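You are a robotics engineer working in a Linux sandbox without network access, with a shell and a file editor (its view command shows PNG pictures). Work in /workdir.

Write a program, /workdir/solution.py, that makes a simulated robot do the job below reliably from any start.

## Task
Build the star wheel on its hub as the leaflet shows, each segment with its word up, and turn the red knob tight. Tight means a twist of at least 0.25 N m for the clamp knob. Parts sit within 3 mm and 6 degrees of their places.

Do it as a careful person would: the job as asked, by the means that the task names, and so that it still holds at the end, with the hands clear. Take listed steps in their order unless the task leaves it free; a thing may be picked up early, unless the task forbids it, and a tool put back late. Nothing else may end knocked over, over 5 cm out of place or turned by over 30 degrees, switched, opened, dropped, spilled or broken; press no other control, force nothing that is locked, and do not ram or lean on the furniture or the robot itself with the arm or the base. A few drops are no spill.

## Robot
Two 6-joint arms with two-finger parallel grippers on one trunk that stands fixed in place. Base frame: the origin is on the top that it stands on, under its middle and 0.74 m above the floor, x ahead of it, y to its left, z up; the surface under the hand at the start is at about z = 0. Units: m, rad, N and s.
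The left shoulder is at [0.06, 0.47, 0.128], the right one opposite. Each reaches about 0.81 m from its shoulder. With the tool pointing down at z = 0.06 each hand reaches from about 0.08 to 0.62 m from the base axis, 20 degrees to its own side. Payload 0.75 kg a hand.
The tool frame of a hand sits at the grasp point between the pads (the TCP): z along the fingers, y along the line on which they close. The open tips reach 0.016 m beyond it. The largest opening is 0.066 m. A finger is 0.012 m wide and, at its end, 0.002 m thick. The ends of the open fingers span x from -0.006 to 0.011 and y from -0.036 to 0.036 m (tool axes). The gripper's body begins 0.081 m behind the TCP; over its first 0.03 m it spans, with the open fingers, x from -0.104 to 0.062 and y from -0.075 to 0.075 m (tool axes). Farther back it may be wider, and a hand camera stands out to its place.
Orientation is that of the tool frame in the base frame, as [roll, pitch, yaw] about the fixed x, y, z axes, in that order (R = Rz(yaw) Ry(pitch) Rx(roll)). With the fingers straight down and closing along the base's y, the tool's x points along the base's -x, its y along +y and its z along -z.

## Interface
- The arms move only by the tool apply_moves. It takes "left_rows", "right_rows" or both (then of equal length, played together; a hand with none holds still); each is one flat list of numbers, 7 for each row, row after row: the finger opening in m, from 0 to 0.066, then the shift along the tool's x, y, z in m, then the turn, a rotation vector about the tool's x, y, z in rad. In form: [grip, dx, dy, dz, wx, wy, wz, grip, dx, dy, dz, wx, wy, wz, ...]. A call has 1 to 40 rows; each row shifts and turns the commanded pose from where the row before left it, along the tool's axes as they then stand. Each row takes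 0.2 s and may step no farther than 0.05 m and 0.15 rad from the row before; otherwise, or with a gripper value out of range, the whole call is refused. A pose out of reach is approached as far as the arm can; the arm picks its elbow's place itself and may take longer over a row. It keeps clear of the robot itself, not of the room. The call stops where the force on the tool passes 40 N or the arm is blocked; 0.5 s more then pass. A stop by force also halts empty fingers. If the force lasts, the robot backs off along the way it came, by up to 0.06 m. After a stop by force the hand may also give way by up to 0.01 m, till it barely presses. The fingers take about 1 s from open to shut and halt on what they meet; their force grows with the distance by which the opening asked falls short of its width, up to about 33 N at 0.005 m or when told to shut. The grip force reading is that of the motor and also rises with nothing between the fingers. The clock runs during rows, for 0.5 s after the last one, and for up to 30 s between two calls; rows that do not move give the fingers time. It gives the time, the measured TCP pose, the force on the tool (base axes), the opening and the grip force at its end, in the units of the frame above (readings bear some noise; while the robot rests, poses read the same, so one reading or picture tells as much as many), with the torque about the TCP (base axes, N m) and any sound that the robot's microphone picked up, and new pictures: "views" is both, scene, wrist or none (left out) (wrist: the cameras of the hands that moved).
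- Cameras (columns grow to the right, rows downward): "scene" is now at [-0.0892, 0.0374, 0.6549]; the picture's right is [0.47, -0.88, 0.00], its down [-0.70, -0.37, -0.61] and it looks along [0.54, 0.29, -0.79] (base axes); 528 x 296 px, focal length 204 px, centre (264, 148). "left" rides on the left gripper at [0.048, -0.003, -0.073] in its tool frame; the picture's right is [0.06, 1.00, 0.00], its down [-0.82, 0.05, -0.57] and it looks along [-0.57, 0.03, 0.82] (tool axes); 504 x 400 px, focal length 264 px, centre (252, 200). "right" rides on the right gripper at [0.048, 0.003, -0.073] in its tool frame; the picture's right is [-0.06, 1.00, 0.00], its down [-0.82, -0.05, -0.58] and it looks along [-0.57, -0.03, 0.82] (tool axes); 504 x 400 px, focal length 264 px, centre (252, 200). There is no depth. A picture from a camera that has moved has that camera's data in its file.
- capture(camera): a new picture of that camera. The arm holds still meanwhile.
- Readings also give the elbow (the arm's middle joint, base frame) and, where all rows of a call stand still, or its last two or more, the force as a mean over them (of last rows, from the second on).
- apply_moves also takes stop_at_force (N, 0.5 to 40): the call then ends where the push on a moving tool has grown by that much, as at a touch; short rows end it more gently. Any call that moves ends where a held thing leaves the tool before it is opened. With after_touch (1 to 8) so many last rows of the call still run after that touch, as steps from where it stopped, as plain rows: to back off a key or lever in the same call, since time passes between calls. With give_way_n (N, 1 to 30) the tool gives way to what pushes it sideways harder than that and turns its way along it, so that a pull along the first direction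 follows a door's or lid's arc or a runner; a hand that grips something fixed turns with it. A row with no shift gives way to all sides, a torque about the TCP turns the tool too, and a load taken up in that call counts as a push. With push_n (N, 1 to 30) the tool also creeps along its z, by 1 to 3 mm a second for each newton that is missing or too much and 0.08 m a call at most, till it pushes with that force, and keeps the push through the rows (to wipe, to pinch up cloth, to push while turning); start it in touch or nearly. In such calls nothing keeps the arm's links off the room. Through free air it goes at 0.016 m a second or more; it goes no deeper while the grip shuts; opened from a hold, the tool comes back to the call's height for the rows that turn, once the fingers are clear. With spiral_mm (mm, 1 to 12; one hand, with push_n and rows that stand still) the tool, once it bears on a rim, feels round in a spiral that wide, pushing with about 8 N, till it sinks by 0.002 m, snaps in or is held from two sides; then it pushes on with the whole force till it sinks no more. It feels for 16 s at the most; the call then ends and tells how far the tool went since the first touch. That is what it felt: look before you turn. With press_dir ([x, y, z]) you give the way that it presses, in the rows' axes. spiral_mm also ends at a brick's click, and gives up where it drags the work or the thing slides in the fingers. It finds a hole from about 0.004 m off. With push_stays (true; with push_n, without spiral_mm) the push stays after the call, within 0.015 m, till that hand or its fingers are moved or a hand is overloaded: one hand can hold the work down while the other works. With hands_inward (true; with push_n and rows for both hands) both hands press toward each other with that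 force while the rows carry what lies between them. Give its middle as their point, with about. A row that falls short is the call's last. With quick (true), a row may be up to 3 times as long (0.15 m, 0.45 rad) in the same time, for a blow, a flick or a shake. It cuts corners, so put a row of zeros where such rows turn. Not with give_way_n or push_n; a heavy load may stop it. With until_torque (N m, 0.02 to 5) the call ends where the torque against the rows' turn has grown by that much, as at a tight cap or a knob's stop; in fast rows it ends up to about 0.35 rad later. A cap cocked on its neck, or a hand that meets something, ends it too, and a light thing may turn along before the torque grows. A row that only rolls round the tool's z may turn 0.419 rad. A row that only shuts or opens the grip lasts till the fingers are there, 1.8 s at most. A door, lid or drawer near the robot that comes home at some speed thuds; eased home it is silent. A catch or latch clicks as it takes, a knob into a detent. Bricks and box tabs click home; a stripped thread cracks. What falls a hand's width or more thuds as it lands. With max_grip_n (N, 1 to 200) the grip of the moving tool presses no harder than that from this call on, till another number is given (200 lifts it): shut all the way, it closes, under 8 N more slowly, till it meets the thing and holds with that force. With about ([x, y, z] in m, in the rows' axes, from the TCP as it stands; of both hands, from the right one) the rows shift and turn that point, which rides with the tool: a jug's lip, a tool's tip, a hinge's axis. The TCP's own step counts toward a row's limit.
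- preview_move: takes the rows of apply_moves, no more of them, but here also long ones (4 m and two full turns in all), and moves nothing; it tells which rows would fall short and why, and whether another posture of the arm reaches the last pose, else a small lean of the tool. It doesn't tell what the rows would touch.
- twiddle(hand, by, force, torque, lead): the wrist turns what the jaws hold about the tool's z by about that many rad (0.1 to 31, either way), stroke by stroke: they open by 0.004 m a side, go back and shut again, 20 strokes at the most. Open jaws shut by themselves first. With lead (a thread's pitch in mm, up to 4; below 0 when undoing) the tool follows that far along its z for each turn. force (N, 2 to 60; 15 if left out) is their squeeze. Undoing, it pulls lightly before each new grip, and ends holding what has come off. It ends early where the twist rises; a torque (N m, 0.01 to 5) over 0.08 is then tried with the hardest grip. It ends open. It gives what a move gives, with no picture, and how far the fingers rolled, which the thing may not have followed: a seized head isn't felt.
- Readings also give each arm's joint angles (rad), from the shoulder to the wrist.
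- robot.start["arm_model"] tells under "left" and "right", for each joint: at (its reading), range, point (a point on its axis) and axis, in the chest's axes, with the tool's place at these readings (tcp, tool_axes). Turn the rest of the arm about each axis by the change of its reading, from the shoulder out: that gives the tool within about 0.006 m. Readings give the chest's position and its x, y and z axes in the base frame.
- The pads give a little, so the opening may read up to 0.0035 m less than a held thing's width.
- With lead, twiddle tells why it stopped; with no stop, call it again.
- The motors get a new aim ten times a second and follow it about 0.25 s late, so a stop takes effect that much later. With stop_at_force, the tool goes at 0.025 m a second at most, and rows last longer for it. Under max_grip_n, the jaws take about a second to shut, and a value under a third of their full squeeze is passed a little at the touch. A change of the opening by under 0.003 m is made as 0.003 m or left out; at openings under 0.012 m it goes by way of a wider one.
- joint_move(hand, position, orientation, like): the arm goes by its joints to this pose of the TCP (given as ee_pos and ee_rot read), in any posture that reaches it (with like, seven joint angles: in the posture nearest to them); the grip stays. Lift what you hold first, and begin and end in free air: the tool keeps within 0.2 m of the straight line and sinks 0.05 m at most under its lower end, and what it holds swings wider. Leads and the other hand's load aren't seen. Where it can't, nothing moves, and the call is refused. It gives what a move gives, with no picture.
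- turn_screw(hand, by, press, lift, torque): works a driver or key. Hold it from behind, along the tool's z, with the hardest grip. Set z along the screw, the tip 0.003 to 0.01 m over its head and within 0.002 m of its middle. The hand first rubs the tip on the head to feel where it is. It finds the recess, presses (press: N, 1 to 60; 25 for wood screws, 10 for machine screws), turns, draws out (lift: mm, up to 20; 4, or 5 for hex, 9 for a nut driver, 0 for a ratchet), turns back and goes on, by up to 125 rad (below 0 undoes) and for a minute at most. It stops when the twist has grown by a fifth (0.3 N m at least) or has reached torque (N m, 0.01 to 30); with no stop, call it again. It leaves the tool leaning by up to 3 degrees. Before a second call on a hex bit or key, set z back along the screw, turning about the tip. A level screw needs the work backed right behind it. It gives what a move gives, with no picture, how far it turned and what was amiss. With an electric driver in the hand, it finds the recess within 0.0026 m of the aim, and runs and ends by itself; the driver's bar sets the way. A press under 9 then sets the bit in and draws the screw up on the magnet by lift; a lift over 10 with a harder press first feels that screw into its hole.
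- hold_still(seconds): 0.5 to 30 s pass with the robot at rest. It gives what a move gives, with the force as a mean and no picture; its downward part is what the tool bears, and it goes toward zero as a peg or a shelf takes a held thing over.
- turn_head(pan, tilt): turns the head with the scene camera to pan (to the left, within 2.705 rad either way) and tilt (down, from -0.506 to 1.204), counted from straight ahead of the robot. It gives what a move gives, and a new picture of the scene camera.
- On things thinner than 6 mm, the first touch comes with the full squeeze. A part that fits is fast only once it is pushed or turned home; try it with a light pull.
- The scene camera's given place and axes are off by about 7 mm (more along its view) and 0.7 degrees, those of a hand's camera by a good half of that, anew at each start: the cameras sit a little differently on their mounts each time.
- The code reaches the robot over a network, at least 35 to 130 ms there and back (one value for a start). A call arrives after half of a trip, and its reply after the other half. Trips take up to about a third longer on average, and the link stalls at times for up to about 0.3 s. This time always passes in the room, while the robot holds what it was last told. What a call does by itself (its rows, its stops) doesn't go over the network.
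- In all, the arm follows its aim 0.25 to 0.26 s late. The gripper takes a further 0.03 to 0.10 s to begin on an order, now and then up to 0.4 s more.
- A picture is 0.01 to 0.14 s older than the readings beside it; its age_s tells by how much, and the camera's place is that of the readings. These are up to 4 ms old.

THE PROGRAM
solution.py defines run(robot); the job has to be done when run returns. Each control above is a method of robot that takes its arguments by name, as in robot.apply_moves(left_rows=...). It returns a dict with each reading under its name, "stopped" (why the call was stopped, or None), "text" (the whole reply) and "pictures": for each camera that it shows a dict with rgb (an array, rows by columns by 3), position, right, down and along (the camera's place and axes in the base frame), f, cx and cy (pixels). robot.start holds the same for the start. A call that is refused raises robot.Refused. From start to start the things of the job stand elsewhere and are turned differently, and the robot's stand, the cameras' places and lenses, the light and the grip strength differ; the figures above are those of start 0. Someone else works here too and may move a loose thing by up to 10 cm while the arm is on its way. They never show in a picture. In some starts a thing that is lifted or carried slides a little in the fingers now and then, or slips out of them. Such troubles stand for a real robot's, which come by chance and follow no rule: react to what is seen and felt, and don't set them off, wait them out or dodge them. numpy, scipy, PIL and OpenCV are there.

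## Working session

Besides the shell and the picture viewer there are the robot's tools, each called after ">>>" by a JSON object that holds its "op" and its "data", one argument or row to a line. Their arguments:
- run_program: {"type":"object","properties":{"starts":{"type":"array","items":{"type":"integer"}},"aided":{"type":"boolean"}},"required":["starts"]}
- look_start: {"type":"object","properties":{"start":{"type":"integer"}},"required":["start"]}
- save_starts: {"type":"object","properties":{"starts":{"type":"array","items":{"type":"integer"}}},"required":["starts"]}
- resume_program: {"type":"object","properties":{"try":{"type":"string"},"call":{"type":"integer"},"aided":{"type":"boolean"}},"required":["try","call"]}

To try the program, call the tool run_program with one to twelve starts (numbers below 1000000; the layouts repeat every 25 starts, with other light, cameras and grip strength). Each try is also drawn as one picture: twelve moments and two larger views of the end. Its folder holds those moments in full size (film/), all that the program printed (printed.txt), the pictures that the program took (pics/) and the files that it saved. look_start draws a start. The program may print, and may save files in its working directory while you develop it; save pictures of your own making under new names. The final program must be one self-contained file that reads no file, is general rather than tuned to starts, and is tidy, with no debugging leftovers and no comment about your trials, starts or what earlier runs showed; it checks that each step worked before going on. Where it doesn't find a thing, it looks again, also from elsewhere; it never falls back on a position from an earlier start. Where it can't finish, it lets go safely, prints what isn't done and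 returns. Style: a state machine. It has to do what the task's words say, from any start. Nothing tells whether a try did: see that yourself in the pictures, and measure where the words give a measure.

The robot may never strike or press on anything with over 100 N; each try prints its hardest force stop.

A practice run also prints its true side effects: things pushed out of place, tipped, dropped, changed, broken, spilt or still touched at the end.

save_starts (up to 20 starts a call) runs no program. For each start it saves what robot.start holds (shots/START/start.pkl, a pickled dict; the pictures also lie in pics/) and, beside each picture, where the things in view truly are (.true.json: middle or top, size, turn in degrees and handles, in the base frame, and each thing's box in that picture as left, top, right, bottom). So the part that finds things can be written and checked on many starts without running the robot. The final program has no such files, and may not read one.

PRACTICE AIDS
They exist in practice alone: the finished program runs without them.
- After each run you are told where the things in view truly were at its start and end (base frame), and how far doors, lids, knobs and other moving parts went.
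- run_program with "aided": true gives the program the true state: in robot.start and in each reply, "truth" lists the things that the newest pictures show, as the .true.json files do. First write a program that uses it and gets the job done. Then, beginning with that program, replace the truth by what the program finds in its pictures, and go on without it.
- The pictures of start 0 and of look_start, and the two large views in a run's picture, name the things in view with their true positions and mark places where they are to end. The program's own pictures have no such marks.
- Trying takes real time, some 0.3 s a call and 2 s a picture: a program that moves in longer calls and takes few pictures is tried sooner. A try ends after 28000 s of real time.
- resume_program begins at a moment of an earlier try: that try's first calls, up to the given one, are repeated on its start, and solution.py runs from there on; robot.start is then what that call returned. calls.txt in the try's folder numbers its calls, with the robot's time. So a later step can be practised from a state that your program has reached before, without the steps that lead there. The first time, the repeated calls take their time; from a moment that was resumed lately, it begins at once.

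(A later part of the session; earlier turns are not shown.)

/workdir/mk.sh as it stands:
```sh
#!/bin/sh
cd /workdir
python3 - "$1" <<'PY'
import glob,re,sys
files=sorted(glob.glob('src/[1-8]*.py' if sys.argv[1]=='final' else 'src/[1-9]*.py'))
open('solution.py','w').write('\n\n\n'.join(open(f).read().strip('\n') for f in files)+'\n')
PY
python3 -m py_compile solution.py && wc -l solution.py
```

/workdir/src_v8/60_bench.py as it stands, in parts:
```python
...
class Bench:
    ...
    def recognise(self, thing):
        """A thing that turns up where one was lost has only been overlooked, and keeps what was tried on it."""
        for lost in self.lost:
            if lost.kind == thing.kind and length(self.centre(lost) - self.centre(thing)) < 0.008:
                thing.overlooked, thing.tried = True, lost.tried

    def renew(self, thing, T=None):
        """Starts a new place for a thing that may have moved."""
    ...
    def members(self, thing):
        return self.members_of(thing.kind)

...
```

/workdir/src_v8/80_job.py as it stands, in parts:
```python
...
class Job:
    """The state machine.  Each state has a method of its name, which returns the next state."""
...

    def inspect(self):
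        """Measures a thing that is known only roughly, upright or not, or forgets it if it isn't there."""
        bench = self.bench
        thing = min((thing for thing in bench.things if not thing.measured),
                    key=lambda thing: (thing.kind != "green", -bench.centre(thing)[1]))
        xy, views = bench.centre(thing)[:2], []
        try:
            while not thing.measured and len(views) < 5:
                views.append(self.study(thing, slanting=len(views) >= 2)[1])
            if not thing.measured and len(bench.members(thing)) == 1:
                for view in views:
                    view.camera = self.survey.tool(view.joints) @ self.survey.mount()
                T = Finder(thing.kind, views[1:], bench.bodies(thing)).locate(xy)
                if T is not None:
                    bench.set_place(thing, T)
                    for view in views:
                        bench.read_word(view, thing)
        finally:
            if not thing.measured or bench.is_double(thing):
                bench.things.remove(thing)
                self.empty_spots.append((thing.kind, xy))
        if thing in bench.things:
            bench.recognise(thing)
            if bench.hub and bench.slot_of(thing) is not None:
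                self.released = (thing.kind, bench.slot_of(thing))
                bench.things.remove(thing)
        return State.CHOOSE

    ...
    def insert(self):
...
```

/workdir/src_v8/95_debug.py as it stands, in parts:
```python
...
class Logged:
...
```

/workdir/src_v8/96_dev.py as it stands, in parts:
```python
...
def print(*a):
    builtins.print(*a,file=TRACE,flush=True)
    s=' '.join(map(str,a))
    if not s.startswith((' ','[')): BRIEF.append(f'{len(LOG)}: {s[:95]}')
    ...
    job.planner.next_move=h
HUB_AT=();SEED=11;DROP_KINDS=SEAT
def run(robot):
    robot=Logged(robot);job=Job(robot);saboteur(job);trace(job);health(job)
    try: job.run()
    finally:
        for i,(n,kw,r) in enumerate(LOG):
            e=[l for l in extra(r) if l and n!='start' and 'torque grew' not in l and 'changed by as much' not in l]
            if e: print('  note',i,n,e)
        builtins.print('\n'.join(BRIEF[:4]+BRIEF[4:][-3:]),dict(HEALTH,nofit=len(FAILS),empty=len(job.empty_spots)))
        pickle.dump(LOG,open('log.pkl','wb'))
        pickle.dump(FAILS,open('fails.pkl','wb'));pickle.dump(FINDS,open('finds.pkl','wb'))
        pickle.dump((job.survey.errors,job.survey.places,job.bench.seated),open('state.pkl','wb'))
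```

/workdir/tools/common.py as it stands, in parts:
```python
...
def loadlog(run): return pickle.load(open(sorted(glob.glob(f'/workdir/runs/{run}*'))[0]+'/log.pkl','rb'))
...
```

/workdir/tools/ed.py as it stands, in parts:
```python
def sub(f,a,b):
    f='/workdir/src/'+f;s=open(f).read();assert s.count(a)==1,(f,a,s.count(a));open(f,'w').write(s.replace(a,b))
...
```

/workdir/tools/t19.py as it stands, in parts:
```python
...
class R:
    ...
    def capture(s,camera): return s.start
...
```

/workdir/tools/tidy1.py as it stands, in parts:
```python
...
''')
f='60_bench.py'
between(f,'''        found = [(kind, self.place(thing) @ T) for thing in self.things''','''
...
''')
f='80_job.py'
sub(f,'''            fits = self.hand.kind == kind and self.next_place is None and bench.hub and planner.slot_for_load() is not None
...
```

```bash
cd /workdir && python3 - <<'EOF'
import sys;sys.path.insert(0,'tools')
from ed import *
sub('60_bench.py','''                thing.overlooked, thing.tried = True, lost.tried
''','''                thing.overlooked, thing.tried = True, lost.tried
        return thing.overlooked
''')
sub('80_job.py','''    def inspect(self):
''','''    def in_doubt(self, thing):
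        """A single thing that was lost and turns up at the same place may lie a little tilted."""
        return not thing.measured or (len(self.bench.members(thing)) == 1 and self.bench.recognise(thing))

    def inspect(self):
''')
sub('80_job.py','while not thing.measured and len(views) < 5:','while self.in_doubt(thing) and len(views) < 5:')
sub('80_job.py','if not thing.measured and len(bench.members(thing)) == 1:','if self.in_doubt(thing) and len(bench.members(thing)) == 1:')
sub('96_dev.py','''    robot=Logged(robot);job=Job(robot);saboteur''','''    resumed='left' not in robot.start['pictures'] or 'scene' not in robot.start['pictures']
    start=robot.start
    if resumed:
        start=dict(robot.hold_still(seconds=0.5));start['pictures']={c:robot.capture(camera=c)['pictures'][c] for c in('left','scene')}
    robot=Logged(robot);robot.start=start;job=Job(robot);job.bench.seated+=SEATED*resumed;saboteur''')
sub('96_dev.py','HUB_AT=();','SEATED=[("green",k) for k in range(3)];HUB_AT=();')
EOF
./mk.sh
```

```text
2558 solution.py
```

>>> {"op": "resume_program", "data": {
  "try": "041_start7023",
  "call": 168,
  "aided": true
}}

```text
start 7023: the program ran to its end; ended at 956 s after 548 calls; force stops 0; side effects: none; picture: runs/042_start7023/film.png
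truly, at the start (base frame, m): star wheel hub middle [0.324, 0.168, 0.046], turned 85.0 degrees; green star segment middle [0.245, 0.445, 0.007], turned 79.0 degrees; spacer block middle [0.111, 0.269, 0.014], turned 49.0 degrees; white star segment middle [0.197, 0.105, 0.006], turned -90.0 degrees; green star segment middle [0.379, 0.442, 0.007], turned -79.0 degrees; spacer block middle [0.197, 0.268, 0.014], turned -31.0 degrees; white star segment middle [0.354, 0.002, 0.006], turned -95.0 degrees; green star segment middle [0.49, 0.37, 0.007], turned -90.0 degrees; spacer block middle [0.517, 0.165, 0.014], turned -13.0 degrees; white star segment middle [0.464, 0.017, 0.006], turned -100.0 degrees; clamp knob middle [0.357, 0.282, 0.018], turned 33.0 degrees; solenoid coil middle [0.396, -0.268, 0.015], turned -90.0 degrees; valve island leaflet middle [0.666, -0.452, 0.133], turned -90.0 degrees; fittings block middle [0.432, -0.698, 0.01], turned -90.0 degrees; blue valve middle [0.292, -0.268, 0.013], turned -90.0 degrees; pressure gauge middle [0.46, -0.733, 0.039], turned -90.0 degrees
truly, at the end (base frame, m): star wheel hub middle [0.324, 0.168, 0.046], turned 90.0 degrees; white star segment middle [0.303, 0.204, 0.07], turned -151.0 degrees; green star segment middle [0.303, 0.133, 0.029], turned -31.0 degrees; white star segment middle [0.303, 0.133, 0.07], turned -31.0 degrees; green star segment middle [0.304, 0.204, 0.029], turned -150.0 degrees; white star segment middle [0.364, 0.168, 0.07], turned 90.0 degrees; clamp knob middle [0.324, 0.168, 0.094], turned -19.0 degrees; solenoid coil middle [0.396, -0.268, 0.015], turned -90.0 degrees; valve island leaflet middle [0.666, -0.452, 0.133], turned -90.0 degrees; fittings block middle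 [0.432, -0.698, 0.01], turned -90.0 degrees; blue valve middle [0.292, -0.268, 0.013], turned -90.0 degrees; pressure gauge middle [0.46, -0.733, 0.039], turned -90.0 degrees; solenoid coil middle [0.396, -0.208, 0.015], turned -90.0 degrees; red valve middle [0.292, -0.208, 0.013], turned -90.0 degrees; solenoid coil middle [0.396, -0.148, 0.015], turned -90.0 degrees; green valve middle [0.292, -0.148, 0.013], turned -90.0 degrees
31: The spacer is no longer where it was.
199: GRASP: lifting ended early: stopped in row 5 (left hand): the held thing left the tool; the com
341: The knob is no longer where it was.
356: GRASP: lifting ended early: stopped in row 5 (left hand): the held thing left the tool; the com
546: The star wheel is built and its knob is tight (0.40 N m). {'overlooked-spacer': 6, 'finder-spacer': 1, 'unsettled': 3, 'nofit': 8, 'empty': 0}
```

```bash
cd /workdir && grep -v "^  note\|twist\|health" runs/042_start7023/trace.txt | cut -c1-170 | sed -n 8,45p; python3 - <<'EOF'
import sys;sys.path.insert(0,'/workdir/tools')
from common import *
L=loadlog('042')
print([(t['centre'],t['tilt']) for t in L[30][2].get('truth',[])+L[2][2].get('truth',[]) if 'spacer' in t['name']])
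EOF
```

```text
    observe failed 1 16 spacer False
[15] t=232 cpu=1.7 INSPECT H K W S S s W w
[19] t=237 cpu=0.8 INSPECT H K W S S S W W
[21] t=254 cpu=2.4 CALIBRATE [0.4 0.4 0.6] [  0.  -4.  -3.  42.   1. -19.   0.   6.   3.  23.  16.  -0.  -0.   3.  -1.  -1.  -3.  -0.] doubt 0.006
    observe failed 2 30 spacer True
The spacer is no longer where it was.
[29] t=260 cpu=0.4 REACH 
[32] t=264 cpu=0.2 SEARCH H K W S S W W s
    observe failed 3 36 spacer False
    observe failed 4 40 spacer True
    observe failed 5 42 spacer True
    observe failed 6 44 spacer True
[35] t=288 cpu=6.4 INSPECT H K W S S W W S*
[45] t=303 cpu=0.3 REACH 
[53] t=309 cpu=0.1 GRASP spacer askew [ 0.21  -0.279  0.937  0.002] cost 0.25 fetch True w 0.0278 slide [ 1. -1.  2.  8. 23. 35.]
[58] t=318 cpu=0.3 PARK 
[65] t=327 cpu=0.4 REACH 
[72] t=332 cpu=0.1 GRASP spacer askew None cost 0.00 fetch False w 0.0266 slide [  0.   1.   2.   5.   8. -13.]
[77] t=361 cpu=3.6 INSERT 
    seen spacer (np.float64(0.03624571643415888), 0)
[106] t=364 cpu=2.3 VERIFY 
[108] t=372 cpu=0.4 REACH 
[117] t=377 cpu=0.1 GRASP spacer askew None cost 0.00 fetch False w 0.0263 slide [  0.   1.   0.  -3.  -1. -28.]
[122] t=407 cpu=3.4 INSERT 
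    seen spacer (np.float64(0.03651168363144801), 1)
[149] t=410 cpu=2.2 VERIFY 
[151] t=416 cpu=0.3 REACH 
[158] t=421 cpu=0.1 GRASP spacer askew None cost 0.17 fetch False w 0.0266 slide [ 0. -1.  2.  9.  0.  3.]
[163] t=451 cpu=3.9 INSERT 
    seen spacer (np.float64(0.03668589572863348), 2)
[185] t=454 cpu=1.7 VERIFY 
[187] t=465 cpu=0.4 REACH 
[196] t=470 cpu=0.0 GRASP white askew None cost 0.00 fetch False w 0.003 slide [ 0. -0.  0.  0.  0.  0.]
GRASP: lifting ended early: stopped in row 5 (left hand): the held thing left the tool; the commanded pose is now the measured one
[199] t=477 cpu=0.0 RECOVER 
[204] t=481 cpu=0.2 SEARCH H K W W w
[206] t=486 cpu=0.7 INSPECT H K W W W
[208] t=495 cpu=0.4 REACH 
[([0.111, 0.269, 0.014], 0), ([0.218, 0.164, 0.021], 160), ([0.517, 0.165, 0.014], 0), ([0.111, 0.269, 0.014], 0), ([0.218, 0.164, 0.021], 160), ([0.517, 0.165, 0.014], 0)]
```

```bash
cd /workdir && ./mk.sh final && cp solution.py final_v4.py && cp -r src src_v9 && awk 'length>120' solution.py | wc -l && diff final_v3.py final_v4.py
```

```text
2425 solution.py
0
1158a1159
>         return thing.overlooked
2118a2120,2123
>     def in_doubt(self, thing):
>         """A single thing that was lost and turns up at the same place may lie a little tilted."""
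>         return not thing.measured or (len(self.bench.members(thing)) == 1 and self.bench.recognise(thing))
> 
2126c2131
<             while not thing.measured and len(views) < 5:
---
>             while self.in_doubt(thing) and len(views) < 5:
2128c2133
<             if not thing.measured and len(bench.members(thing)) == 1:
---
>             if self.in_doubt(thing) and len(bench.members(thing)) == 1:
```

>>> {"op": "run_program", "data": {
  "starts": [8024,8023,8022,8019,8000,8002,8005,8008,8010,8013,8016,8021]
}}

```text
start 8024: the program ran to its end; ended at 846 s after 654 calls; force stops 0; side effects: none; picture: runs/043_start8024/film.png
truly, at the start (base frame, m): star wheel hub middle [0.379, 0.22, 0.046], turned 160.0 degrees; green star segment middle [0.255, 0.479, 0.007], turned -31.0 degrees; spacer block middle [0.262, 0.137, 0.014], turned -125.0 degrees; white star segment middle [0.156, 0.136, 0.006], turned -94.0 degrees; green star segment middle [0.396, 0.437, 0.007], turned -92.0 degrees; spacer block middle [0.207, 0.262, 0.014], turned 109.0 degrees; white star segment middle [0.355, -0.023, 0.006], turned -122.0 degrees; green star segment middle [0.488, 0.473, 0.007], turned -93.0 degrees; spacer block middle [0.51, 0.241, 0.014], turned 74.0 degrees; white star segment middle [0.531, -0.057, 0.006], turned 95.0 degrees; clamp knob middle [0.516, 0.124, 0.018], turned 97.0 degrees; green valve middle [0.292, -0.148, 0.013], turned -90.0 degrees; solenoid coil middle [0.396, -0.148, 0.015], turned -90.0 degrees; red valve middle [0.292, -0.208, 0.013], turned -90.0 degrees; solenoid coil middle [0.396, -0.208, 0.015], turned -90.0 degrees; blue valve middle [0.292, -0.268, 0.013], turned -90.0 degrees
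truly, at the end (base frame, m): star wheel hub middle [0.379, 0.22, 0.046], turned 164.0 degrees; green star segment middle [0.339, 0.211, 0.029], turned -76.0 degrees; white star segment middle [0.339, 0.21, 0.07], turned -76.0 degrees; white star segment middle [0.39, 0.259, 0.07], turned 163.0 degrees; green star segment middle [0.39, 0.259, 0.029], turned 164.0 degrees; white star segment middle [0.407, 0.191, 0.07], turned 44.0 degrees; clamp knob middle [0.379, 0.22, 0.094], turned 117.0 degrees; blue valve middle [0.292, -0.268, 0.013], turned -90.0 degrees; solenoid coil middle [0.396, -0.268, 0.015], turned -90.0 degrees; red valve middle [0.292, -0.208, 0.013], turned -90.0 degrees; fittings block middle [0.432, -0.698, 0.01], turned -90.0 degrees; solenoid coil middle [0.396, -0.208, 0.015], turned -90.0 degrees; valve island leaflet middle [0.666, -0.452, 0.133], turned -90.0 degrees; green valve middle [0.292, -0.148, 0.013], turned -90.0 degrees; solenoid coil middle [0.396, -0.148, 0.015], turned -90.0 degrees
The star wheel is built and its knob is tight (0.41 N m).

start 8023: the program ran to its end; ended at 870 s after 640 calls; force stops 0; side effects: none; picture: runs/043_start8023/film.png
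truly, at the start (base frame, m): star wheel hub middle [0.324, 0.168, 0.046], turned 85.0 degrees; green star segment middle [0.245, 0.445, 0.007], turned 79.0 degrees; spacer block middle [0.111, 0.269, 0.014], turned 49.0 degrees; white star segment middle [0.197, 0.105, 0.006], turned -90.0 degrees; green star segment middle [0.379, 0.442, 0.007], turned -79.0 degrees; spacer block middle [0.197, 0.268, 0.014], turned -31.0 degrees; white star segment middle [0.354, 0.002, 0.006], turned -95.0 degrees; green star segment middle [0.49, 0.37, 0.007], turned -90.0 degrees; spacer block middle [0.517, 0.165, 0.014], turned -13.0 degrees; white star segment middle [0.464, 0.017, 0.006], turned -100.0 degrees; clamp knob middle [0.357, 0.282, 0.018], turned 33.0 degrees; solenoid coil middle [0.396, -0.268, 0.015], turned -90.0 degrees; valve island leaflet middle [0.666, -0.452, 0.133], turned -90.0 degrees; fittings block middle [0.432, -0.698, 0.01], turned -90.0 degrees; blue valve middle [0.292, -0.268, 0.013], turned -90.0 degrees; pressure gauge middle [0.46, -0.733, 0.039], turned -90.0 degrees
truly, at the end (base frame, m): star wheel hub middle [0.324, 0.17, 0.046], turned 86.0 degrees; white star segment middle [0.301, 0.136, 0.07], turned -35.0 degrees; green star segment middle [0.301, 0.136, 0.029], turned -34.0 degrees; white star segment middle [0.306, 0.207, 0.07], turned -155.0 degrees; green star segment middle [0.306, 0.207, 0.029], turned -154.0 degrees; white star segment middle [0.365, 0.167, 0.07], turned 86.0 degrees; clamp knob middle [0.324, 0.17, 0.094], turned -24.0 degrees; solenoid coil middle [0.396, -0.268, 0.015], turned -90.0 degrees; valve island leaflet middle [0.666, -0.452, 0.133], turned -90.0 degrees; fittings block middle [0.432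, -0.698, 0.01], turned -90.0 degrees; blue valve middle [0.292, -0.268, 0.013], turned -90.0 degrees; pressure gauge middle [0.46, -0.733, 0.039], turned -90.0 degrees; solenoid coil middle [0.396, -0.208, 0.015], turned -90.0 degrees; red valve middle [0.292, -0.208, 0.013], turned -90.0 degrees; solenoid coil middle [0.396, -0.148, 0.015], turned -90.0 degrees; green valve middle [0.292, -0.148, 0.013], turned -90.0 degrees
GRASP: lifting ended early: stopped in row 5 (left hand): the held thing left the tool; the commanded pose is now the measured one
The star wheel is built and its knob is tight (0.45 N m).

start 8022: the program ran to its end; ended at 811 s after 629 calls; force stops 0; side effects: none; picture: runs/043_start8022/film.png
truly, at the start (base frame, m): star wheel hub middle [0.478, 0.191, 0.046], turned 23.0 degrees; green star segment middle [0.301, 0.39, 0.007], turned -86.0 degrees; spacer block middle [0.338, 0.281, 0.014], turned 162.0 degrees; white star segment middle [0.209, 0.032, 0.006], turned 19.0 degrees; green star segment middle [0.098, 0.273, 0.007], turned 71.0 degrees; spacer block middle [0.251, 0.249, 0.014], turned 71.0 degrees; white star segment middle [0.318, -0.085, 0.006], turned 0.0 degrees; green star segment middle [0.558, 0.452, 0.007], turned 85.0 degrees; spacer block middle [0.46, 0.464, 0.014], turned 50.0 degrees; white star segment middle [0.46, -0.014, 0.006], turned -61.0 degrees; clamp knob middle [0.317, 0.153, 0.018], turned -66.0 degrees; solenoid coil middle [0.396, -0.268, 0.015], turned -90.0 degrees; valve island leaflet middle [0.666, -0.452, 0.133], turned -90.0 degrees; blue valve middle [0.292, -0.268, 0.013], turned -90.0 degrees; fittings block middle [0.432, -0.698, 0.01], turned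 -90.0 degrees; pressure gauge middle [0.46, -0.733, 0.039], turned -90.0 degrees
truly, at the end (base frame, m): star wheel hub middle [0.477, 0.193, 0.046], turned 20.0 degrees; green star segment middle [0.437, 0.2, 0.029], turned -100.0 degrees; white star segment middle [0.491, 0.155, 0.07], turned 20.0 degrees; white star segment middle [0.503, 0.224, 0.07], turned 140.0 degrees; green star segment middle [0.491, 0.154, 0.029], turned 20.0 degrees; white star segment middle [0.437, 0.2, 0.07], turned -100.0 degrees; clamp knob middle [0.477, 0.193, 0.094], turned -87.0 degrees; solenoid coil middle [0.396, -0.268, 0.015], turned -90.0 degrees; valve island leaflet middle [0.666, -0.452, 0.133], turned -90.0 degrees; blue valve middle [0.292, -0.268, 0.013], turned -90.0 degrees; fittings block middle [0.432, -0.698, 0.01], turned -90.0 degrees; pressure gauge middle [0.46, -0.733, 0.039], turned -90.0 degrees; solenoid coil middle [0.396, -0.208, 0.015], turned -90.0 degrees; red valve middle [0.292, -0.208, 0.013], turned -90.0 degrees; solenoid coil middle [0.396, -0.148, 0.015], turned -90.0 degrees; green valve middle [0.292, -0.148, 0.013], turned -90.0 degrees
The spacer is no longer where it was.
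The star wheel is built and its knob is tight (0.42 N m).

start 8019: the program ran to its end; ended at 742 s after 579 calls; force stops 0; side effects: none; picture: runs/043_start8019/film.png
truly, at the start (base frame, m): star wheel hub middle [0.377, 0.222, 0.046], turned -90.0 degrees; green star segment middle [0.209, 0.396, 0.007], turned 1.0 degrees; spacer block middle [0.169, 0.156, 0.014], turned 98.0 degrees; white star segment middle [0.144, 0.03, 0.006], turned -103.0 degrees; green star segment middle [0.376, 0.397, 0.007], turned -104.0 degrees; spacer block middle [0.252, 0.129, 0.014], turned 71.0 degrees; white star segment middle [0.31, -0.011, 0.006], turned -69.0 degrees; green star segment middle [0.475, 0.408, 0.007], turned -89.0 degrees; spacer block middle [0.482, 0.283, 0.014], turned 172.0 degrees; white star segment middle [0.442, 0.021, 0.006], turned -97.0 degrees; clamp knob middle [0.474, 0.154, 0.018], turned 3.0 degrees; solenoid coil middle [0.396, -0.268, 0.015], turned -90.0 degrees; valve island leaflet middle [0.666, -0.452, 0.133], turned -90.0 degrees; blue valve middle [0.292, -0.268, 0.013], turned -90.0 degrees; fittings block middle [0.432, -0.698, 0.01], turned -90.0 degrees; pressure gauge middle [0.46, -0.733, 0.039], turned -90.0 degrees
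truly, at the end (base frame, m): star wheel hub middle [0.374, 0.226, 0.046], turned -88.0 degrees; green star segment middle [0.396, 0.191, 0.029], turned 32.0 degrees; white star segment middle [0.333, 0.225, 0.07], turned -88.0 degrees; white star segment middle [0.396, 0.191, 0.07], turned 32.0 degrees; green star segment middle [0.333, 0.225, 0.029], turned -88.0 degrees; white star segment middle [0.394, 0.262, 0.07], turned 152.0 degrees; clamp knob middle [0.374, 0.226, 0.094], turned -17.0 degrees; solenoid coil middle [0.396, -0.268, 0.015], turned -90.0 degrees; valve island leaflet middle [0.666, -0.452, 0.133], turned -90.0 degrees; blue valve middle [0.292, -0.268, 0.013], turned -90.0 degrees; fittings block middle [0.432, -0.698, 0.01], turned -90.0 degrees; pressure gauge middle [0.46, -0.733, 0.039], turned -90.0 degrees; solenoid coil middle [0.396, -0.208, 0.015], turned -90.0 degrees; red valve middle [0.292, -0.208, 0.013], turned -90.0 degrees; solenoid coil middle [0.396, -0.148, 0.015], turned -90.0 degrees; green valve middle [0.292, -0.148, 0.013], turned -90.0 degrees
The star wheel is built and its knob is tight (0.43 N m).

start 8000: the program ran to its end; ended at 794 s after 598 calls; force stops 0; side effects: none; picture: runs/043_start8000/film.png
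truly, at the start (base frame, m): star wheel hub middle [0.366, 0.236, 0.046], turned -53.0 degrees; green star segment middle [0.199, 0.386, 0.007], turned -172.0 degrees; spacer block middle [0.27, 0.095, 0.014], turned 113.0 degrees; white star segment middle [0.241, -0.02, 0.006], turned 11.0 degrees; green star segment middle [0.329, 0.411, 0.007], turned -95.0 degrees; spacer block middle [0.491, 0.273, 0.014], turned 17.0 degrees; white star segment middle [0.379, -0.009, 0.006], turned 100.0 degrees; green star segment middle [0.449, 0.434, 0.007], turned 112.0 degrees; spacer block middle [0.234, 0.19, 0.014], turned -166.0 degrees; white star segment middle [0.503, 0.03, 0.006], turned -89.0 degrees; clamp knob middle [0.498, 0.147, 0.018], turned 88.0 degrees; green valve middle [0.292, -0.147, 0.013], turned -90.0 degrees; solenoid coil middle [0.396, -0.147, 0.015], turned -90.0 degrees; red valve middle [0.292, -0.207, 0.013], turned -90.0 degrees; solenoid coil middle [0.396, -0.207, 0.015], turned -90.0 degrees; blue valve middle [0.292, -0.267, 0.013], turned -90.0 degrees
truly, at the end (base frame, m): star wheel hub middle [0.368, 0.235, 0.046], turned -49.0 degrees; white star segment middle [0.407, 0.221, 0.07], turned 72.0 degrees; green star segment middle [0.337, 0.208, 0.029], turned -49.0 degrees; white star segment middle [0.36, 0.275, 0.07], turned -169.0 degrees; green star segment middle [0.36, 0.275, 0.029], turned -169.0 degrees; white star segment middle [0.337, 0.208, 0.07], turned -49.0 degrees; clamp knob middle [0.368, 0.235, 0.094], turned 83.0 degrees; blue valve middle [0.292, -0.267, 0.013], turned -90.0 degrees; solenoid coil middle [0.396, -0.267, 0.015], turned -90.0 degrees; red valve middle [0.292, -0.207, 0.013], turned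 -90.0 degrees; fittings block middle [0.432, -0.697, 0.01], turned -90.0 degrees; solenoid coil middle [0.396, -0.207, 0.015], turned -90.0 degrees; valve island leaflet middle [0.666, -0.452, 0.133], turned -90.0 degrees; green valve middle [0.292, -0.147, 0.013], turned -90.0 degrees; solenoid coil middle [0.396, -0.147, 0.015], turned -90.0 degrees
The star wheel is built and its knob is tight (0.41 N m).

start 8002: the program ran to its end; ended at 447 s after 276 calls; force stops 0; side effects: none; picture: runs/043_start8002/film.png
truly, at the start (base frame, m): star wheel hub middle [0.306, 0.22, 0.046], turned -110.0 degrees; green star segment middle [0.287, 0.525, 0.007], turned -7.0 degrees; spacer block middle [0.204, 0.212, 0.014], turned -85.0 degrees; white star segment middle [0.138, -0.02, 0.006], turned 84.0 degrees; green star segment middle [0.043, 0.18, 0.007], turned -69.0 degrees; spacer block middle [0.175, 0.109, 0.014], turned -70.0 degrees; white star segment middle [0.272, -0.003, 0.006], turned -67.0 degrees; green star segment middle [0.321, 0.403, 0.007], turned -157.0 degrees; spacer block middle [0.434, 0.204, 0.014], turned -94.0 degrees; white star segment middle [0.395, 0.015, 0.006], turned -96.0 degrees; clamp knob middle [0.194, 0.389, 0.018], turned 112.0 degrees; valve island leaflet middle [0.566, -0.452, 0.133], turned -90.0 degrees; solenoid coil middle [0.296, -0.268, 0.015], turned -90.0 degrees; fittings block middle [0.332, -0.698, 0.01], turned -90.0 degrees; star wheel leaflet middle [0.577, 0.293, 0.133], turned -90.0 degrees; solenoid coil middle [0.296, -0.208, 0.015], turned -90.0 degrees
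truly, at the end (base frame, m): star wheel hub middle [0.306, 0.22, 0.046], turned -110.0 degrees; green star segment middle [0.287, 0.525, 0.007], turned -7.0 degrees; spacer block middle [0.204, 0.212, 0.014], turned -85.0 degrees; white star segment middle [0.138, -0.02, 0.006], turned 84.0 degrees; green star segment middle [0.043, 0.18, 0.007], turned -69.0 degrees; spacer block middle [0.175, 0.109, 0.014], turned -70.0 degrees; white star segment middle [0.272, -0.003, 0.006], turned -67.0 degrees; green star segment middle [0.321, 0.403, 0.007], turned -157.0 degrees; spacer block middle [0.434, 0.204, 0.014], turned -94.0 degrees; white star segment middle [0.395, 0.015, 0.006], turned -96.0 degrees; clamp knob middle [0.194, 0.389, 0.018], turned 112.0 degrees; valve island leaflet middle [0.566, -0.452, 0.133], turned -90.0 degrees; star wheel leaflet middle [0.577, 0.293, 0.133], turned -90.0 degrees; solenoid coil middle [0.296, -0.268, 0.015], turned -90.0 degrees; fittings block middle [0.332, -0.698, 0.01], turned -90.0 degrees; solenoid coil middle [0.296, -0.208, 0.015], turned -90.0 degrees
CALIBRATE: no free way to a place
CALIBRATE: no free way to a place
CALIBRATE: no free way to a place
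CALIBRATE: no free way to a place
CALIBRATE: no free way to a place
CALIBRATE: no free way to a place
CALIBRATE: no free way to a place
CALIBRATE: no free way to a place
CALIBRATE: no free way to a place
CALIBRATE: no free way to a place
CALIBRATE: no free way to a place
CALIBRATE: no free way to a place
CALIBRATE: no free way to a place
CALIBRATE: no free way to a place
CALIBRATE: no free way to a place
CALIBRATE: no free way to a place
CALIBRATE: no free way to a place
CALIBRATE: no free way to a place
CALIBRATE: no free way to a place
CALIBRATE: no free way to a place
CALIBRATE: no free way to a place
CALIBRATE: no free way to a place
CALIBRATE: no free way to a place
CALIBRATE: no free way to a place
CALIBRATE: no free way to a place
CALIBRATE: no free way to a place
GIVE_UP: no free way to a place
Not done: 3 x green segment not on the hub.
Not done: 3 x spacer not on the hub.
Not done: 3 x white segment not on the hub.
Not done: 1 x knob not on the hub.
Not done: the knob isn't tight.

start 8005: the program ran to its end; ended at 895 s after 675 calls; force stops 0; side effects: none; picture: runs/043_start8005/film.png
truly, at the start (base frame, m): star wheel hub middle [0.305, 0.245, 0.046], turned -98.0 degrees; green star segment middle [0.227, 0.48, 0.007], turned -172.0 degrees; spacer block middle [0.187, 0.26, 0.014], turned 119.0 degrees; white star segment middle [0.263, 0.084, 0.006], turned 85.0 degrees; green star segment middle [0.384, 0.397, 0.007], turned -94.0 degrees; spacer block middle [0.276, 0.361, 0.014], turned -99.0 degrees; white star segment middle [0.358, -0.015, 0.006], turned -84.0 degrees; green star segment middle [0.488, 0.491, 0.007], turned 106.0 degrees; spacer block middle [0.466, 0.121, 0.014], turned -41.0 degrees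; white star segment middle [0.475, 0.0, 0.006], turned -89.0 degrees; clamp knob middle [0.513, 0.25, 0.018], turned 100.0 degrees; solenoid coil middle [0.396, -0.268, 0.015], turned -90.0 degrees; valve island leaflet middle [0.666, -0.452, 0.133], turned -90.0 degrees; blue valve middle [0.292, -0.268, 0.013], turned -90.0 degrees; fittings block middle [0.432, -0.698, 0.01], turned -90.0 degrees; pressure gauge middle [0.46, -0.733, 0.039], turned -90.0 degrees
truly, at the end (base frame, m): star wheel hub middle [0.306, 0.244, 0.046], turned -94.0 degrees; white star segment middle [0.329, 0.278, 0.07], turned 147.0 degrees; green star segment middle [0.265, 0.247, 0.029], turned -94.0 degrees; white star segment middle [0.265, 0.247, 0.07], turned -94.0 degrees; green star segment middle [0.324, 0.207, 0.029], turned 26.0 degrees; white star segment middle [0.324, 0.207, 0.07], turned 26.0 degrees; clamp knob middle [0.306, 0.244, 0.094], turned 98.0 degrees; solenoid coil middle [0.396, -0.268, 0.015], turned -90.0 degrees; valve island leaflet middle [0.666, -0.452, 0.133], turned -90.0 degrees; blue valve middle [0.292, -0.268, 0.013], turned -90.0 degrees; fittings block middle [0.432, -0.698, 0.01], turned -90.0 degrees; pressure gauge middle [0.46, -0.733, 0.039], turned -90.0 degrees; solenoid coil middle [0.396, -0.208, 0.015], turned -90.0 degrees; red valve middle [0.292, -0.208, 0.013], turned -90.0 degrees; solenoid coil middle [0.396, -0.148, 0.015], turned -90.0 degrees; green valve middle [0.292, -0.148, 0.013], turned -90.0 degrees
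REACH: a place is out of reach
The green segment is no longer where it was.
INSERT: a move ended early: stopped in row 7 (left hand): the held thing left the tool; the commanded pose is now the measured one
INSERT: a move ended early: stopped in row 5 (left hand): the held thing left the tool; the commanded pose is now the measured one
The star wheel is built and its knob is tight (0.43 N m).

start 8008: the program ran to its end; ended at 797 s after 590 calls; force stops 0; side effects: none; picture: runs/043_start8008/film.png
truly, at the start (base frame, m): star wheel hub middle [0.377, 0.222, 0.046], turned -90.0 degrees; green star segment middle [0.241, 0.486, 0.007], turned -60.0 degrees; spacer block middle [0.263, 0.301, 0.014], turned -102.0 degrees; white star segment middle [0.192, 0.049, 0.006], turned 124.0 degrees; green star segment middle [0.173, 0.332, 0.007], turned -97.0 degrees; spacer block middle [0.243, 0.187, 0.014], turned -125.0 degrees; white star segment middle [0.33, 0.0, 0.006], turned -91.0 degrees; green star segment middle [0.405, 0.466, 0.007], turned 5.0 degrees; spacer block middle [0.427, 0.329, 0.014], turned 55.0 degrees; white star segment middle [0.463, -0.029, 0.006], turned -103.0 degrees; clamp knob middle [0.484, 0.204, 0.018], turned -71.0 degrees; solenoid coil middle [0.396, -0.268, 0.015], turned -90.0 degrees; valve island leaflet middle [0.666, -0.452, 0.133], turned -90.0 degrees; blue valve middle [0.292, -0.268, 0.013], turned -90.0 degrees; fittings block middle [0.432, -0.698, 0.01], turned -90.0 degrees; pressure gauge middle [0.46, -0.733, 0.039], turned -90.0 degrees
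truly, at the end (base frame, m): star wheel hub middle [0.377, 0.223, 0.046], turned -88.0 degrees; white star segment middle [0.396, 0.259, 0.07], turned 152.0 degrees; green star segment middle [0.398, 0.188, 0.029], turned 32.0 degrees; white star segment middle [0.336, 0.222, 0.07], turned -88.0 degrees; green star segment middle [0.336, 0.221, 0.029], turned -88.0 degrees; white star segment middle [0.398, 0.188, 0.07], turned 31.0 degrees; clamp knob middle [0.377, 0.223, 0.094], turned -77.0 degrees; solenoid coil middle [0.396, -0.268, 0.015], turned -90.0 degrees; valve island leaflet middle [0.666, -0.452, 0.133], turned -90.0 degrees; blue valve middle [0.292, -0.268, 0.013], turned -90.0 degrees; fittings block middle [0.432, -0.698, 0.01], turned -90.0 degrees; pressure gauge middle [0.46, -0.733, 0.039], turned -90.0 degrees; solenoid coil middle [0.396, -0.208, 0.015], turned -90.0 degrees; red valve middle [0.292, -0.208, 0.013], turned -90.0 degrees; solenoid coil middle [0.396, -0.148, 0.015], turned -90.0 degrees; green valve middle [0.292, -0.148, 0.013], turned -90.0 degrees
The star wheel is built and its knob is tight (0.44 N m).

start 8010: the program ran to its end; ended at 807 s after 592 calls; force stops 0; side effects: none; picture: runs/043_start8010/film.png
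truly, at the start (base frame, m): star wheel hub middle [0.337, 0.251, 0.046], turned -72.0 degrees; green star segment middle [0.22, 0.467, 0.007], turned -112.0 degrees; spacer block middle [0.145, 0.239, 0.014], turned -153.0 degrees; white star segment middle [0.155, 0.059, 0.006], turned -3.0 degrees; green star segment middle [0.418, 0.383, 0.007], turned 174.0 degrees; spacer block middle [0.172, 0.336, 0.014], turned 132.0 degrees; white star segment middle [0.308, 0.022, 0.006], turned -71.0 degrees; green star segment middle [0.499, 0.512, 0.007], turned 16.0 degrees; spacer block middle [0.489, 0.291, 0.014], turned -112.0 degrees; white star segment middle [0.454, -0.01, 0.006], turned -70.0 degrees; clamp knob middle [0.462, 0.195, 0.018], turned -78.0 degrees; solenoid coil middle [0.396, -0.268, 0.015], turned -90.0 degrees; valve island leaflet middle [0.666, -0.452, 0.133], turned -90.0 degrees; blue valve middle [0.292, -0.268, 0.013], turned -90.0 degrees; fittings block middle [0.432, -0.698, 0.01], turned -90.0 degrees; pressure gauge middle [0.46, -0.733, 0.039], turned -90.0 degrees
truly, at the end (base frame, m): star wheel hub middle [0.335, 0.253, 0.046], turned -68.0 degrees; white star segment middle [0.297, 0.237, 0.07], turned -68.0 degrees; green star segment middle [0.341, 0.293, 0.029], turned 173.0 degrees; white star segment middle [0.341, 0.293, 0.07], turned 172.0 degrees; green star segment middle [0.298, 0.238, 0.029], turned -68.0 degrees; white star segment middle [0.368, 0.227, 0.07], turned 53.0 degrees; clamp knob middle [0.335, 0.253, 0.094], turned -117.0 degrees; solenoid coil middle [0.396, -0.268, 0.015], turned -90.0 degrees; valve island leaflet middle [0.666, -0.452, 0.133], turned -90.0 degrees; blue valve middle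 [0.292, -0.268, 0.013], turned -90.0 degrees; fittings block middle [0.432, -0.698, 0.01], turned -90.0 degrees; pressure gauge middle [0.46, -0.733, 0.039], turned -90.0 degrees; solenoid coil middle [0.396, -0.208, 0.015], turned -90.0 degrees; red valve middle [0.292, -0.208, 0.013], turned -90.0 degrees; solenoid coil middle [0.396, -0.148, 0.015], turned -90.0 degrees; green valve middle [0.292, -0.148, 0.013], turned -90.0 degrees
The star wheel is built and its knob is tight (0.40 N m).

start 8013: the program ran to its end; ended at 768 s after 581 calls; force stops 0; side effects: none; picture: runs/043_start8013/film.png
truly, at the start (base frame, m): star wheel hub middle [0.319, 0.331, 0.046], turned 31.0 degrees; green star segment middle [0.317, 0.532, 0.007], turned -173.0 degrees; spacer block middle [0.416, 0.082, 0.014], turned 160.0 degrees; white star segment middle [0.237, 0.119, 0.006], turned -105.0 degrees; green star segment middle [0.151, 0.28, 0.007], turned -111.0 degrees; spacer block middle [0.199, 0.433, 0.014], turned 125.0 degrees; white star segment middle [0.274, -0.025, 0.006], turned 9.0 degrees; green star segment middle [0.471, 0.559, 0.007], turned -21.0 degrees; spacer block middle [0.511, 0.231, 0.014], turned 70.0 degrees; white star segment middle [0.508, 0.108, 0.006], turned -83.0 degrees; clamp knob middle [0.484, 0.384, 0.018], turned 39.0 degrees; fittings block middle [0.432, -0.648, 0.01], turned -90.0 degrees; pressure gauge middle [0.46, -0.683, 0.039], turned -90.0 degrees; valve island leaflet middle [0.666, -0.402, 0.133], turned -90.0 degrees; solenoid coil middle [0.396, -0.218, 0.015], turned -90.0 degrees; blue valve middle [0.292, -0.218, 0.013], turned -90.0 degrees
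truly, at the end (base frame, m): star wheel hub middle [0.305, 0.389, 0.046], turned 29.0 degrees; white star segment middle [0.264, 0.389, 0.07], turned -90.0 degrees; green star segment middle [0.264, 0.39, 0.029], turned -91.0 degrees; white star segment middle [0.326, 0.353, 0.07], turned 30.0 degrees; green star segment middle [0.325, 0.354, 0.029], turned 30.0 degrees; white star segment middle [0.326, 0.424, 0.07], turned 150.0 degrees; clamp knob middle [0.305, 0.389, 0.094], turned 41.0 degrees; fittings block middle [0.432, -0.648, 0.01], turned -90.0 degrees; pressure gauge middle [0.46, -0.683, 0.039], turned -90.0 degrees; valve island leaflet middle [0.666, -0.402, 0.133], turned -90.0 degrees; solenoid coil middle [0.396, -0.218, 0.015], turned -90.0 degrees; blue valve middle [0.292, -0.218, 0.013], turned -90.0 degrees; solenoid coil middle [0.396, -0.158, 0.015], turned -90.0 degrees; red valve middle [0.292, -0.158, 0.013], turned -90.0 degrees; solenoid coil middle [0.396, -0.098, 0.015], turned -90.0 degrees; green valve middle [0.292, -0.098, 0.013], turned -90.0 degrees
The star wheel is built and its knob is tight (0.42 N m).

start 8016: the program ran to its end; ended at 722 s after 575 calls; force stops 0; side effects: none; picture: runs/043_start8016/film.png
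truly, at the start (base frame, m): star wheel hub middle [0.315, 0.173, 0.046], turned -72.0 degrees; green star segment middle [0.225, 0.426, 0.007], turned 129.0 degrees; spacer block middle [0.509, 0.195, 0.014], turned -112.0 degrees; white star segment middle [0.261, 0.009, 0.006], turned -140.0 degrees; green star segment middle [0.371, 0.396, 0.007], turned -103.0 degrees; spacer block middle [0.424, 0.284, 0.014], turned 13.0 degrees; white star segment middle [0.392, 0.015, 0.006], turned -93.0 degrees; green star segment middle [0.489, 0.401, 0.007], turned -115.0 degrees; spacer block middle [0.195, 0.299, 0.014], turned 5.0 degrees; white star segment middle [0.507, 0.071, 0.006], turned -87.0 degrees; clamp knob middle [0.174, 0.148, 0.018], turned 6.0 degrees; solenoid coil middle [0.396, -0.268, 0.015], turned -90.0 degrees; valve island leaflet middle [0.666, -0.452, 0.133], turned -90.0 degrees; blue valve middle [0.292, -0.268, 0.013], turned -90.0 degrees; fittings block middle [0.432, -0.698, 0.01], turned -90.0 degrees; pressure gauge middle [0.46, -0.733, 0.039], turned -90.0 degrees
truly, at the end (base frame, m): star wheel hub middle [0.315, 0.173, 0.046], turned -68.0 degrees; white star segment middle [0.277, 0.158, 0.07], turned -68.0 degrees; green star segment middle [0.277, 0.158, 0.029], turned -68.0 degrees; white star segment middle [0.321, 0.213, 0.07], turned 172.0 degrees; white star segment middle [0.347, 0.148, 0.07], turned 52.0 degrees; clamp knob middle [0.315, 0.173, 0.094], turned 5.0 degrees; solenoid coil middle [0.396, -0.268, 0.015], turned -90.0 degrees; valve island leaflet middle [0.666, -0.452, 0.133], turned -90.0 degrees; blue valve middle [0.292, -0.268, 0.013], turned -90.0 degrees; fittings block middle [0.432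, -0.698, 0.01], turned -90.0 degrees; pressure gauge middle [0.46, -0.733, 0.039], turned -90.0 degrees; solenoid coil middle [0.396, -0.208, 0.015], turned -90.0 degrees; red valve middle [0.292, -0.208, 0.013], turned -90.0 degrees; solenoid coil middle [0.396, -0.148, 0.015], turned -90.0 degrees; green valve middle [0.292, -0.148, 0.013], turned -90.0 degrees
The star wheel is built and its knob is tight (0.40 N m).

start 8021: the program ran to its end; ended at 815 s after 611 calls; force stops 0; side effects: none; picture: runs/043_start8021/film.png
truly, at the start (base frame, m): star wheel hub middle [0.344, 0.188, 0.046], turned -169.0 degrees; green star segment middle [0.218, 0.475, 0.007], turned 82.0 degrees; spacer block middle [0.255, 0.288, 0.014], turned 4.0 degrees; white star segment middle [0.183, 0.027, 0.006], turned 164.0 degrees; green star segment middle [0.345, 0.433, 0.007], turned -88.0 degrees; spacer block middle [0.231, 0.151, 0.014], turned -179.0 degrees; white star segment middle [0.346, -0.011, 0.006], turned -99.0 degrees; green star segment middle [0.465, 0.482, 0.007], turned -69.0 degrees; spacer block middle [0.466, 0.201, 0.014], turned 16.0 degrees; white star segment middle [0.533, -0.049, 0.006], turned -98.0 degrees; clamp knob middle [0.474, 0.293, 0.018], turned -34.0 degrees; solenoid coil middle [0.396, -0.268, 0.015], turned -90.0 degrees; valve island leaflet middle [0.666, -0.452, 0.133], turned -90.0 degrees; blue valve middle [0.292, -0.268, 0.013], turned -90.0 degrees; fittings block middle [0.432, -0.698, 0.01], turned -90.0 degrees; pressure gauge middle [0.46, -0.733, 0.039], turned -90.0 degrees
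truly, at the end (base frame, m): star wheel hub middle [0.343, 0.189, 0.046], turned -165.0 degrees; white star segment middle [0.332, 0.228, 0.07], turned -165.0 degrees; green star segment middle [0.314, 0.16, 0.029], turned -45.0 degrees; white star segment middle [0.314, 0.16, 0.07], turned -45.0 degrees; green star segment middle [0.332, 0.228, 0.029], turned -165.0 degrees; white star segment middle [0.382, 0.178, 0.07], turned 75.0 degrees; clamp knob middle [0.343, 0.189, 0.094], turned -93.0 degrees; solenoid coil middle [0.396, -0.268, 0.015], turned -90.0 degrees; valve island leaflet middle [0.666, -0.452, 0.133], turned -90.0 degrees; blue valve middle [0.292, -0.268, 0.013], turned -90.0 degrees; fittings block middle [0.432, -0.698, 0.01], turned -90.0 degrees; pressure gauge middle [0.46, -0.733, 0.039], turned -90.0 degrees; solenoid coil middle [0.396, -0.208, 0.015], turned -90.0 degrees; red valve middle [0.292, -0.208, 0.013], turned -90.0 degrees; solenoid coil middle [0.396, -0.148, 0.015], turned -90.0 degrees; green valve middle [0.292, -0.148, 0.013], turned -90.0 degrees
GRASP: lifting ended early: stopped in row 5 (left hand): the held thing left the tool; the commanded pose is now the measured one
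The star wheel is built and its knob is tight (0.41 N m).
```

```bash
cd /workdir && ls && ls runs | tail -30 && head -60 runs/043_start8002/calls.txt && cat runs/043_start8002/printed.txt | head -50
```

```text
__pycache__
exp
final_v1.py
final_v2.py
final_v3.py
final_v4.py
mk.sh
pics
runs
shots
solution.py
src
src_v0
src_v1
src_v2
src_v3
src_v4
src_v5
src_v6
src_v7
src_v8
src_v9
start0
tools
view
040_start7007
040_start7008
040_start7009
040_start7010
040_start7011
041_start7012
041_start7013
041_start7014
041_start7015
041_start7016
041_start7017
041_start7018
041_start7019
041_start7020
041_start7021
041_start7022
041_start7023
042_start7023
043_start8000
043_start8002
043_start8005
043_start8008
043_start8010
043_start8013
043_start8016
043_start8019
043_start8021
043_start8022
043_start8023
043_start8024
1 2.3 s turn_head
2 2.4 s capture
3 4.2 s apply_moves
4 4.3 s capture
5 5.4 s apply_moves
6 5.5 s capture
7 8.6 s apply_moves
8 8.7 s capture
9 13.7 s apply_moves
10 13.8 s capture
11 18.9 s apply_moves
12 19.0 s capture
13 22.6 s apply_moves
14 22.7 s capture
15 26.0 s apply_moves
16 26.1 s capture
17 31.7 s apply_moves
18 31.8 s capture
19 35.9 s apply_moves
20 36.0 s capture
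21 39.1 s apply_moves
22 39.2 s capture
23 44.2 s apply_moves
24 44.3 s capture
25 46.5 s hold_still
26 47.3 s apply_moves
27 48.3 s apply_moves
28 49.0 s apply_moves
29 52.1 s apply_moves
30 52.2 s capture
31 55.1 s apply_moves
32 55.2 s capture
33 60.1 s apply_moves
34 60.2 s capture
35 62.5 s hold_still
36 63.3 s apply_moves
37 64.1 s apply_moves
38 64.9 s apply_moves
39 67.7 s apply_moves
40 67.8 s capture
41 70.8 s apply_moves
42 70.8 s capture
43 75.8 s apply_moves
44 75.9 s capture
45 78.2 s hold_still
46 79.0 s apply_moves
47 80.0 s apply_moves
48 80.8 s apply_moves
49 83.8 s apply_moves
50 83.9 s capture
51 86.9 s apply_moves
52 87.0 s capture
53 91.9 s apply_moves
54 92.0 s capture
55 94.3 s hold_still
56 95.1 s apply_moves
57 95.9 s apply_moves
58 96.7 s apply_moves
59 99.5 s apply_moves
60 99.6 s capture
CALIBRATE: no free way to a place
CALIBRATE: no free way to a place
CALIBRATE: no free way to a place
CALIBRATE: no free way to a place
CALIBRATE: no free way to a place
CALIBRATE: no free way to a place
CALIBRATE: no free way to a place
CALIBRATE: no free way to a place
CALIBRATE: no free way to a place
CALIBRATE: no free way to a place
CALIBRATE: no free way to a place
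CALIBRATE: no free way to a place
CALIBRATE: no free way to a place
CALIBRATE: no free way to a place
CALIBRATE: no free way to a place
CALIBRATE: no free way to a place
CALIBRATE: no free way to a place
CALIBRATE: no free way to a place
CALIBRATE: no free way to a place
CALIBRATE: no free way to a place
CALIBRATE: no free way to a place
CALIBRATE: no free way to a place
CALIBRATE: no free way to a place
CALIBRATE: no free way to a place
CALIBRATE: no free way to a place
CALIBRATE: no free way to a place
GIVE_UP: no free way to a place
Not done: 3 x green segment not on the hub.
Not done: 3 x spacer not on the hub.
Not done: 3 x white segment not on the hub.
Not done: 1 x knob not on the hub.
Not done: the knob isn't tight.
```

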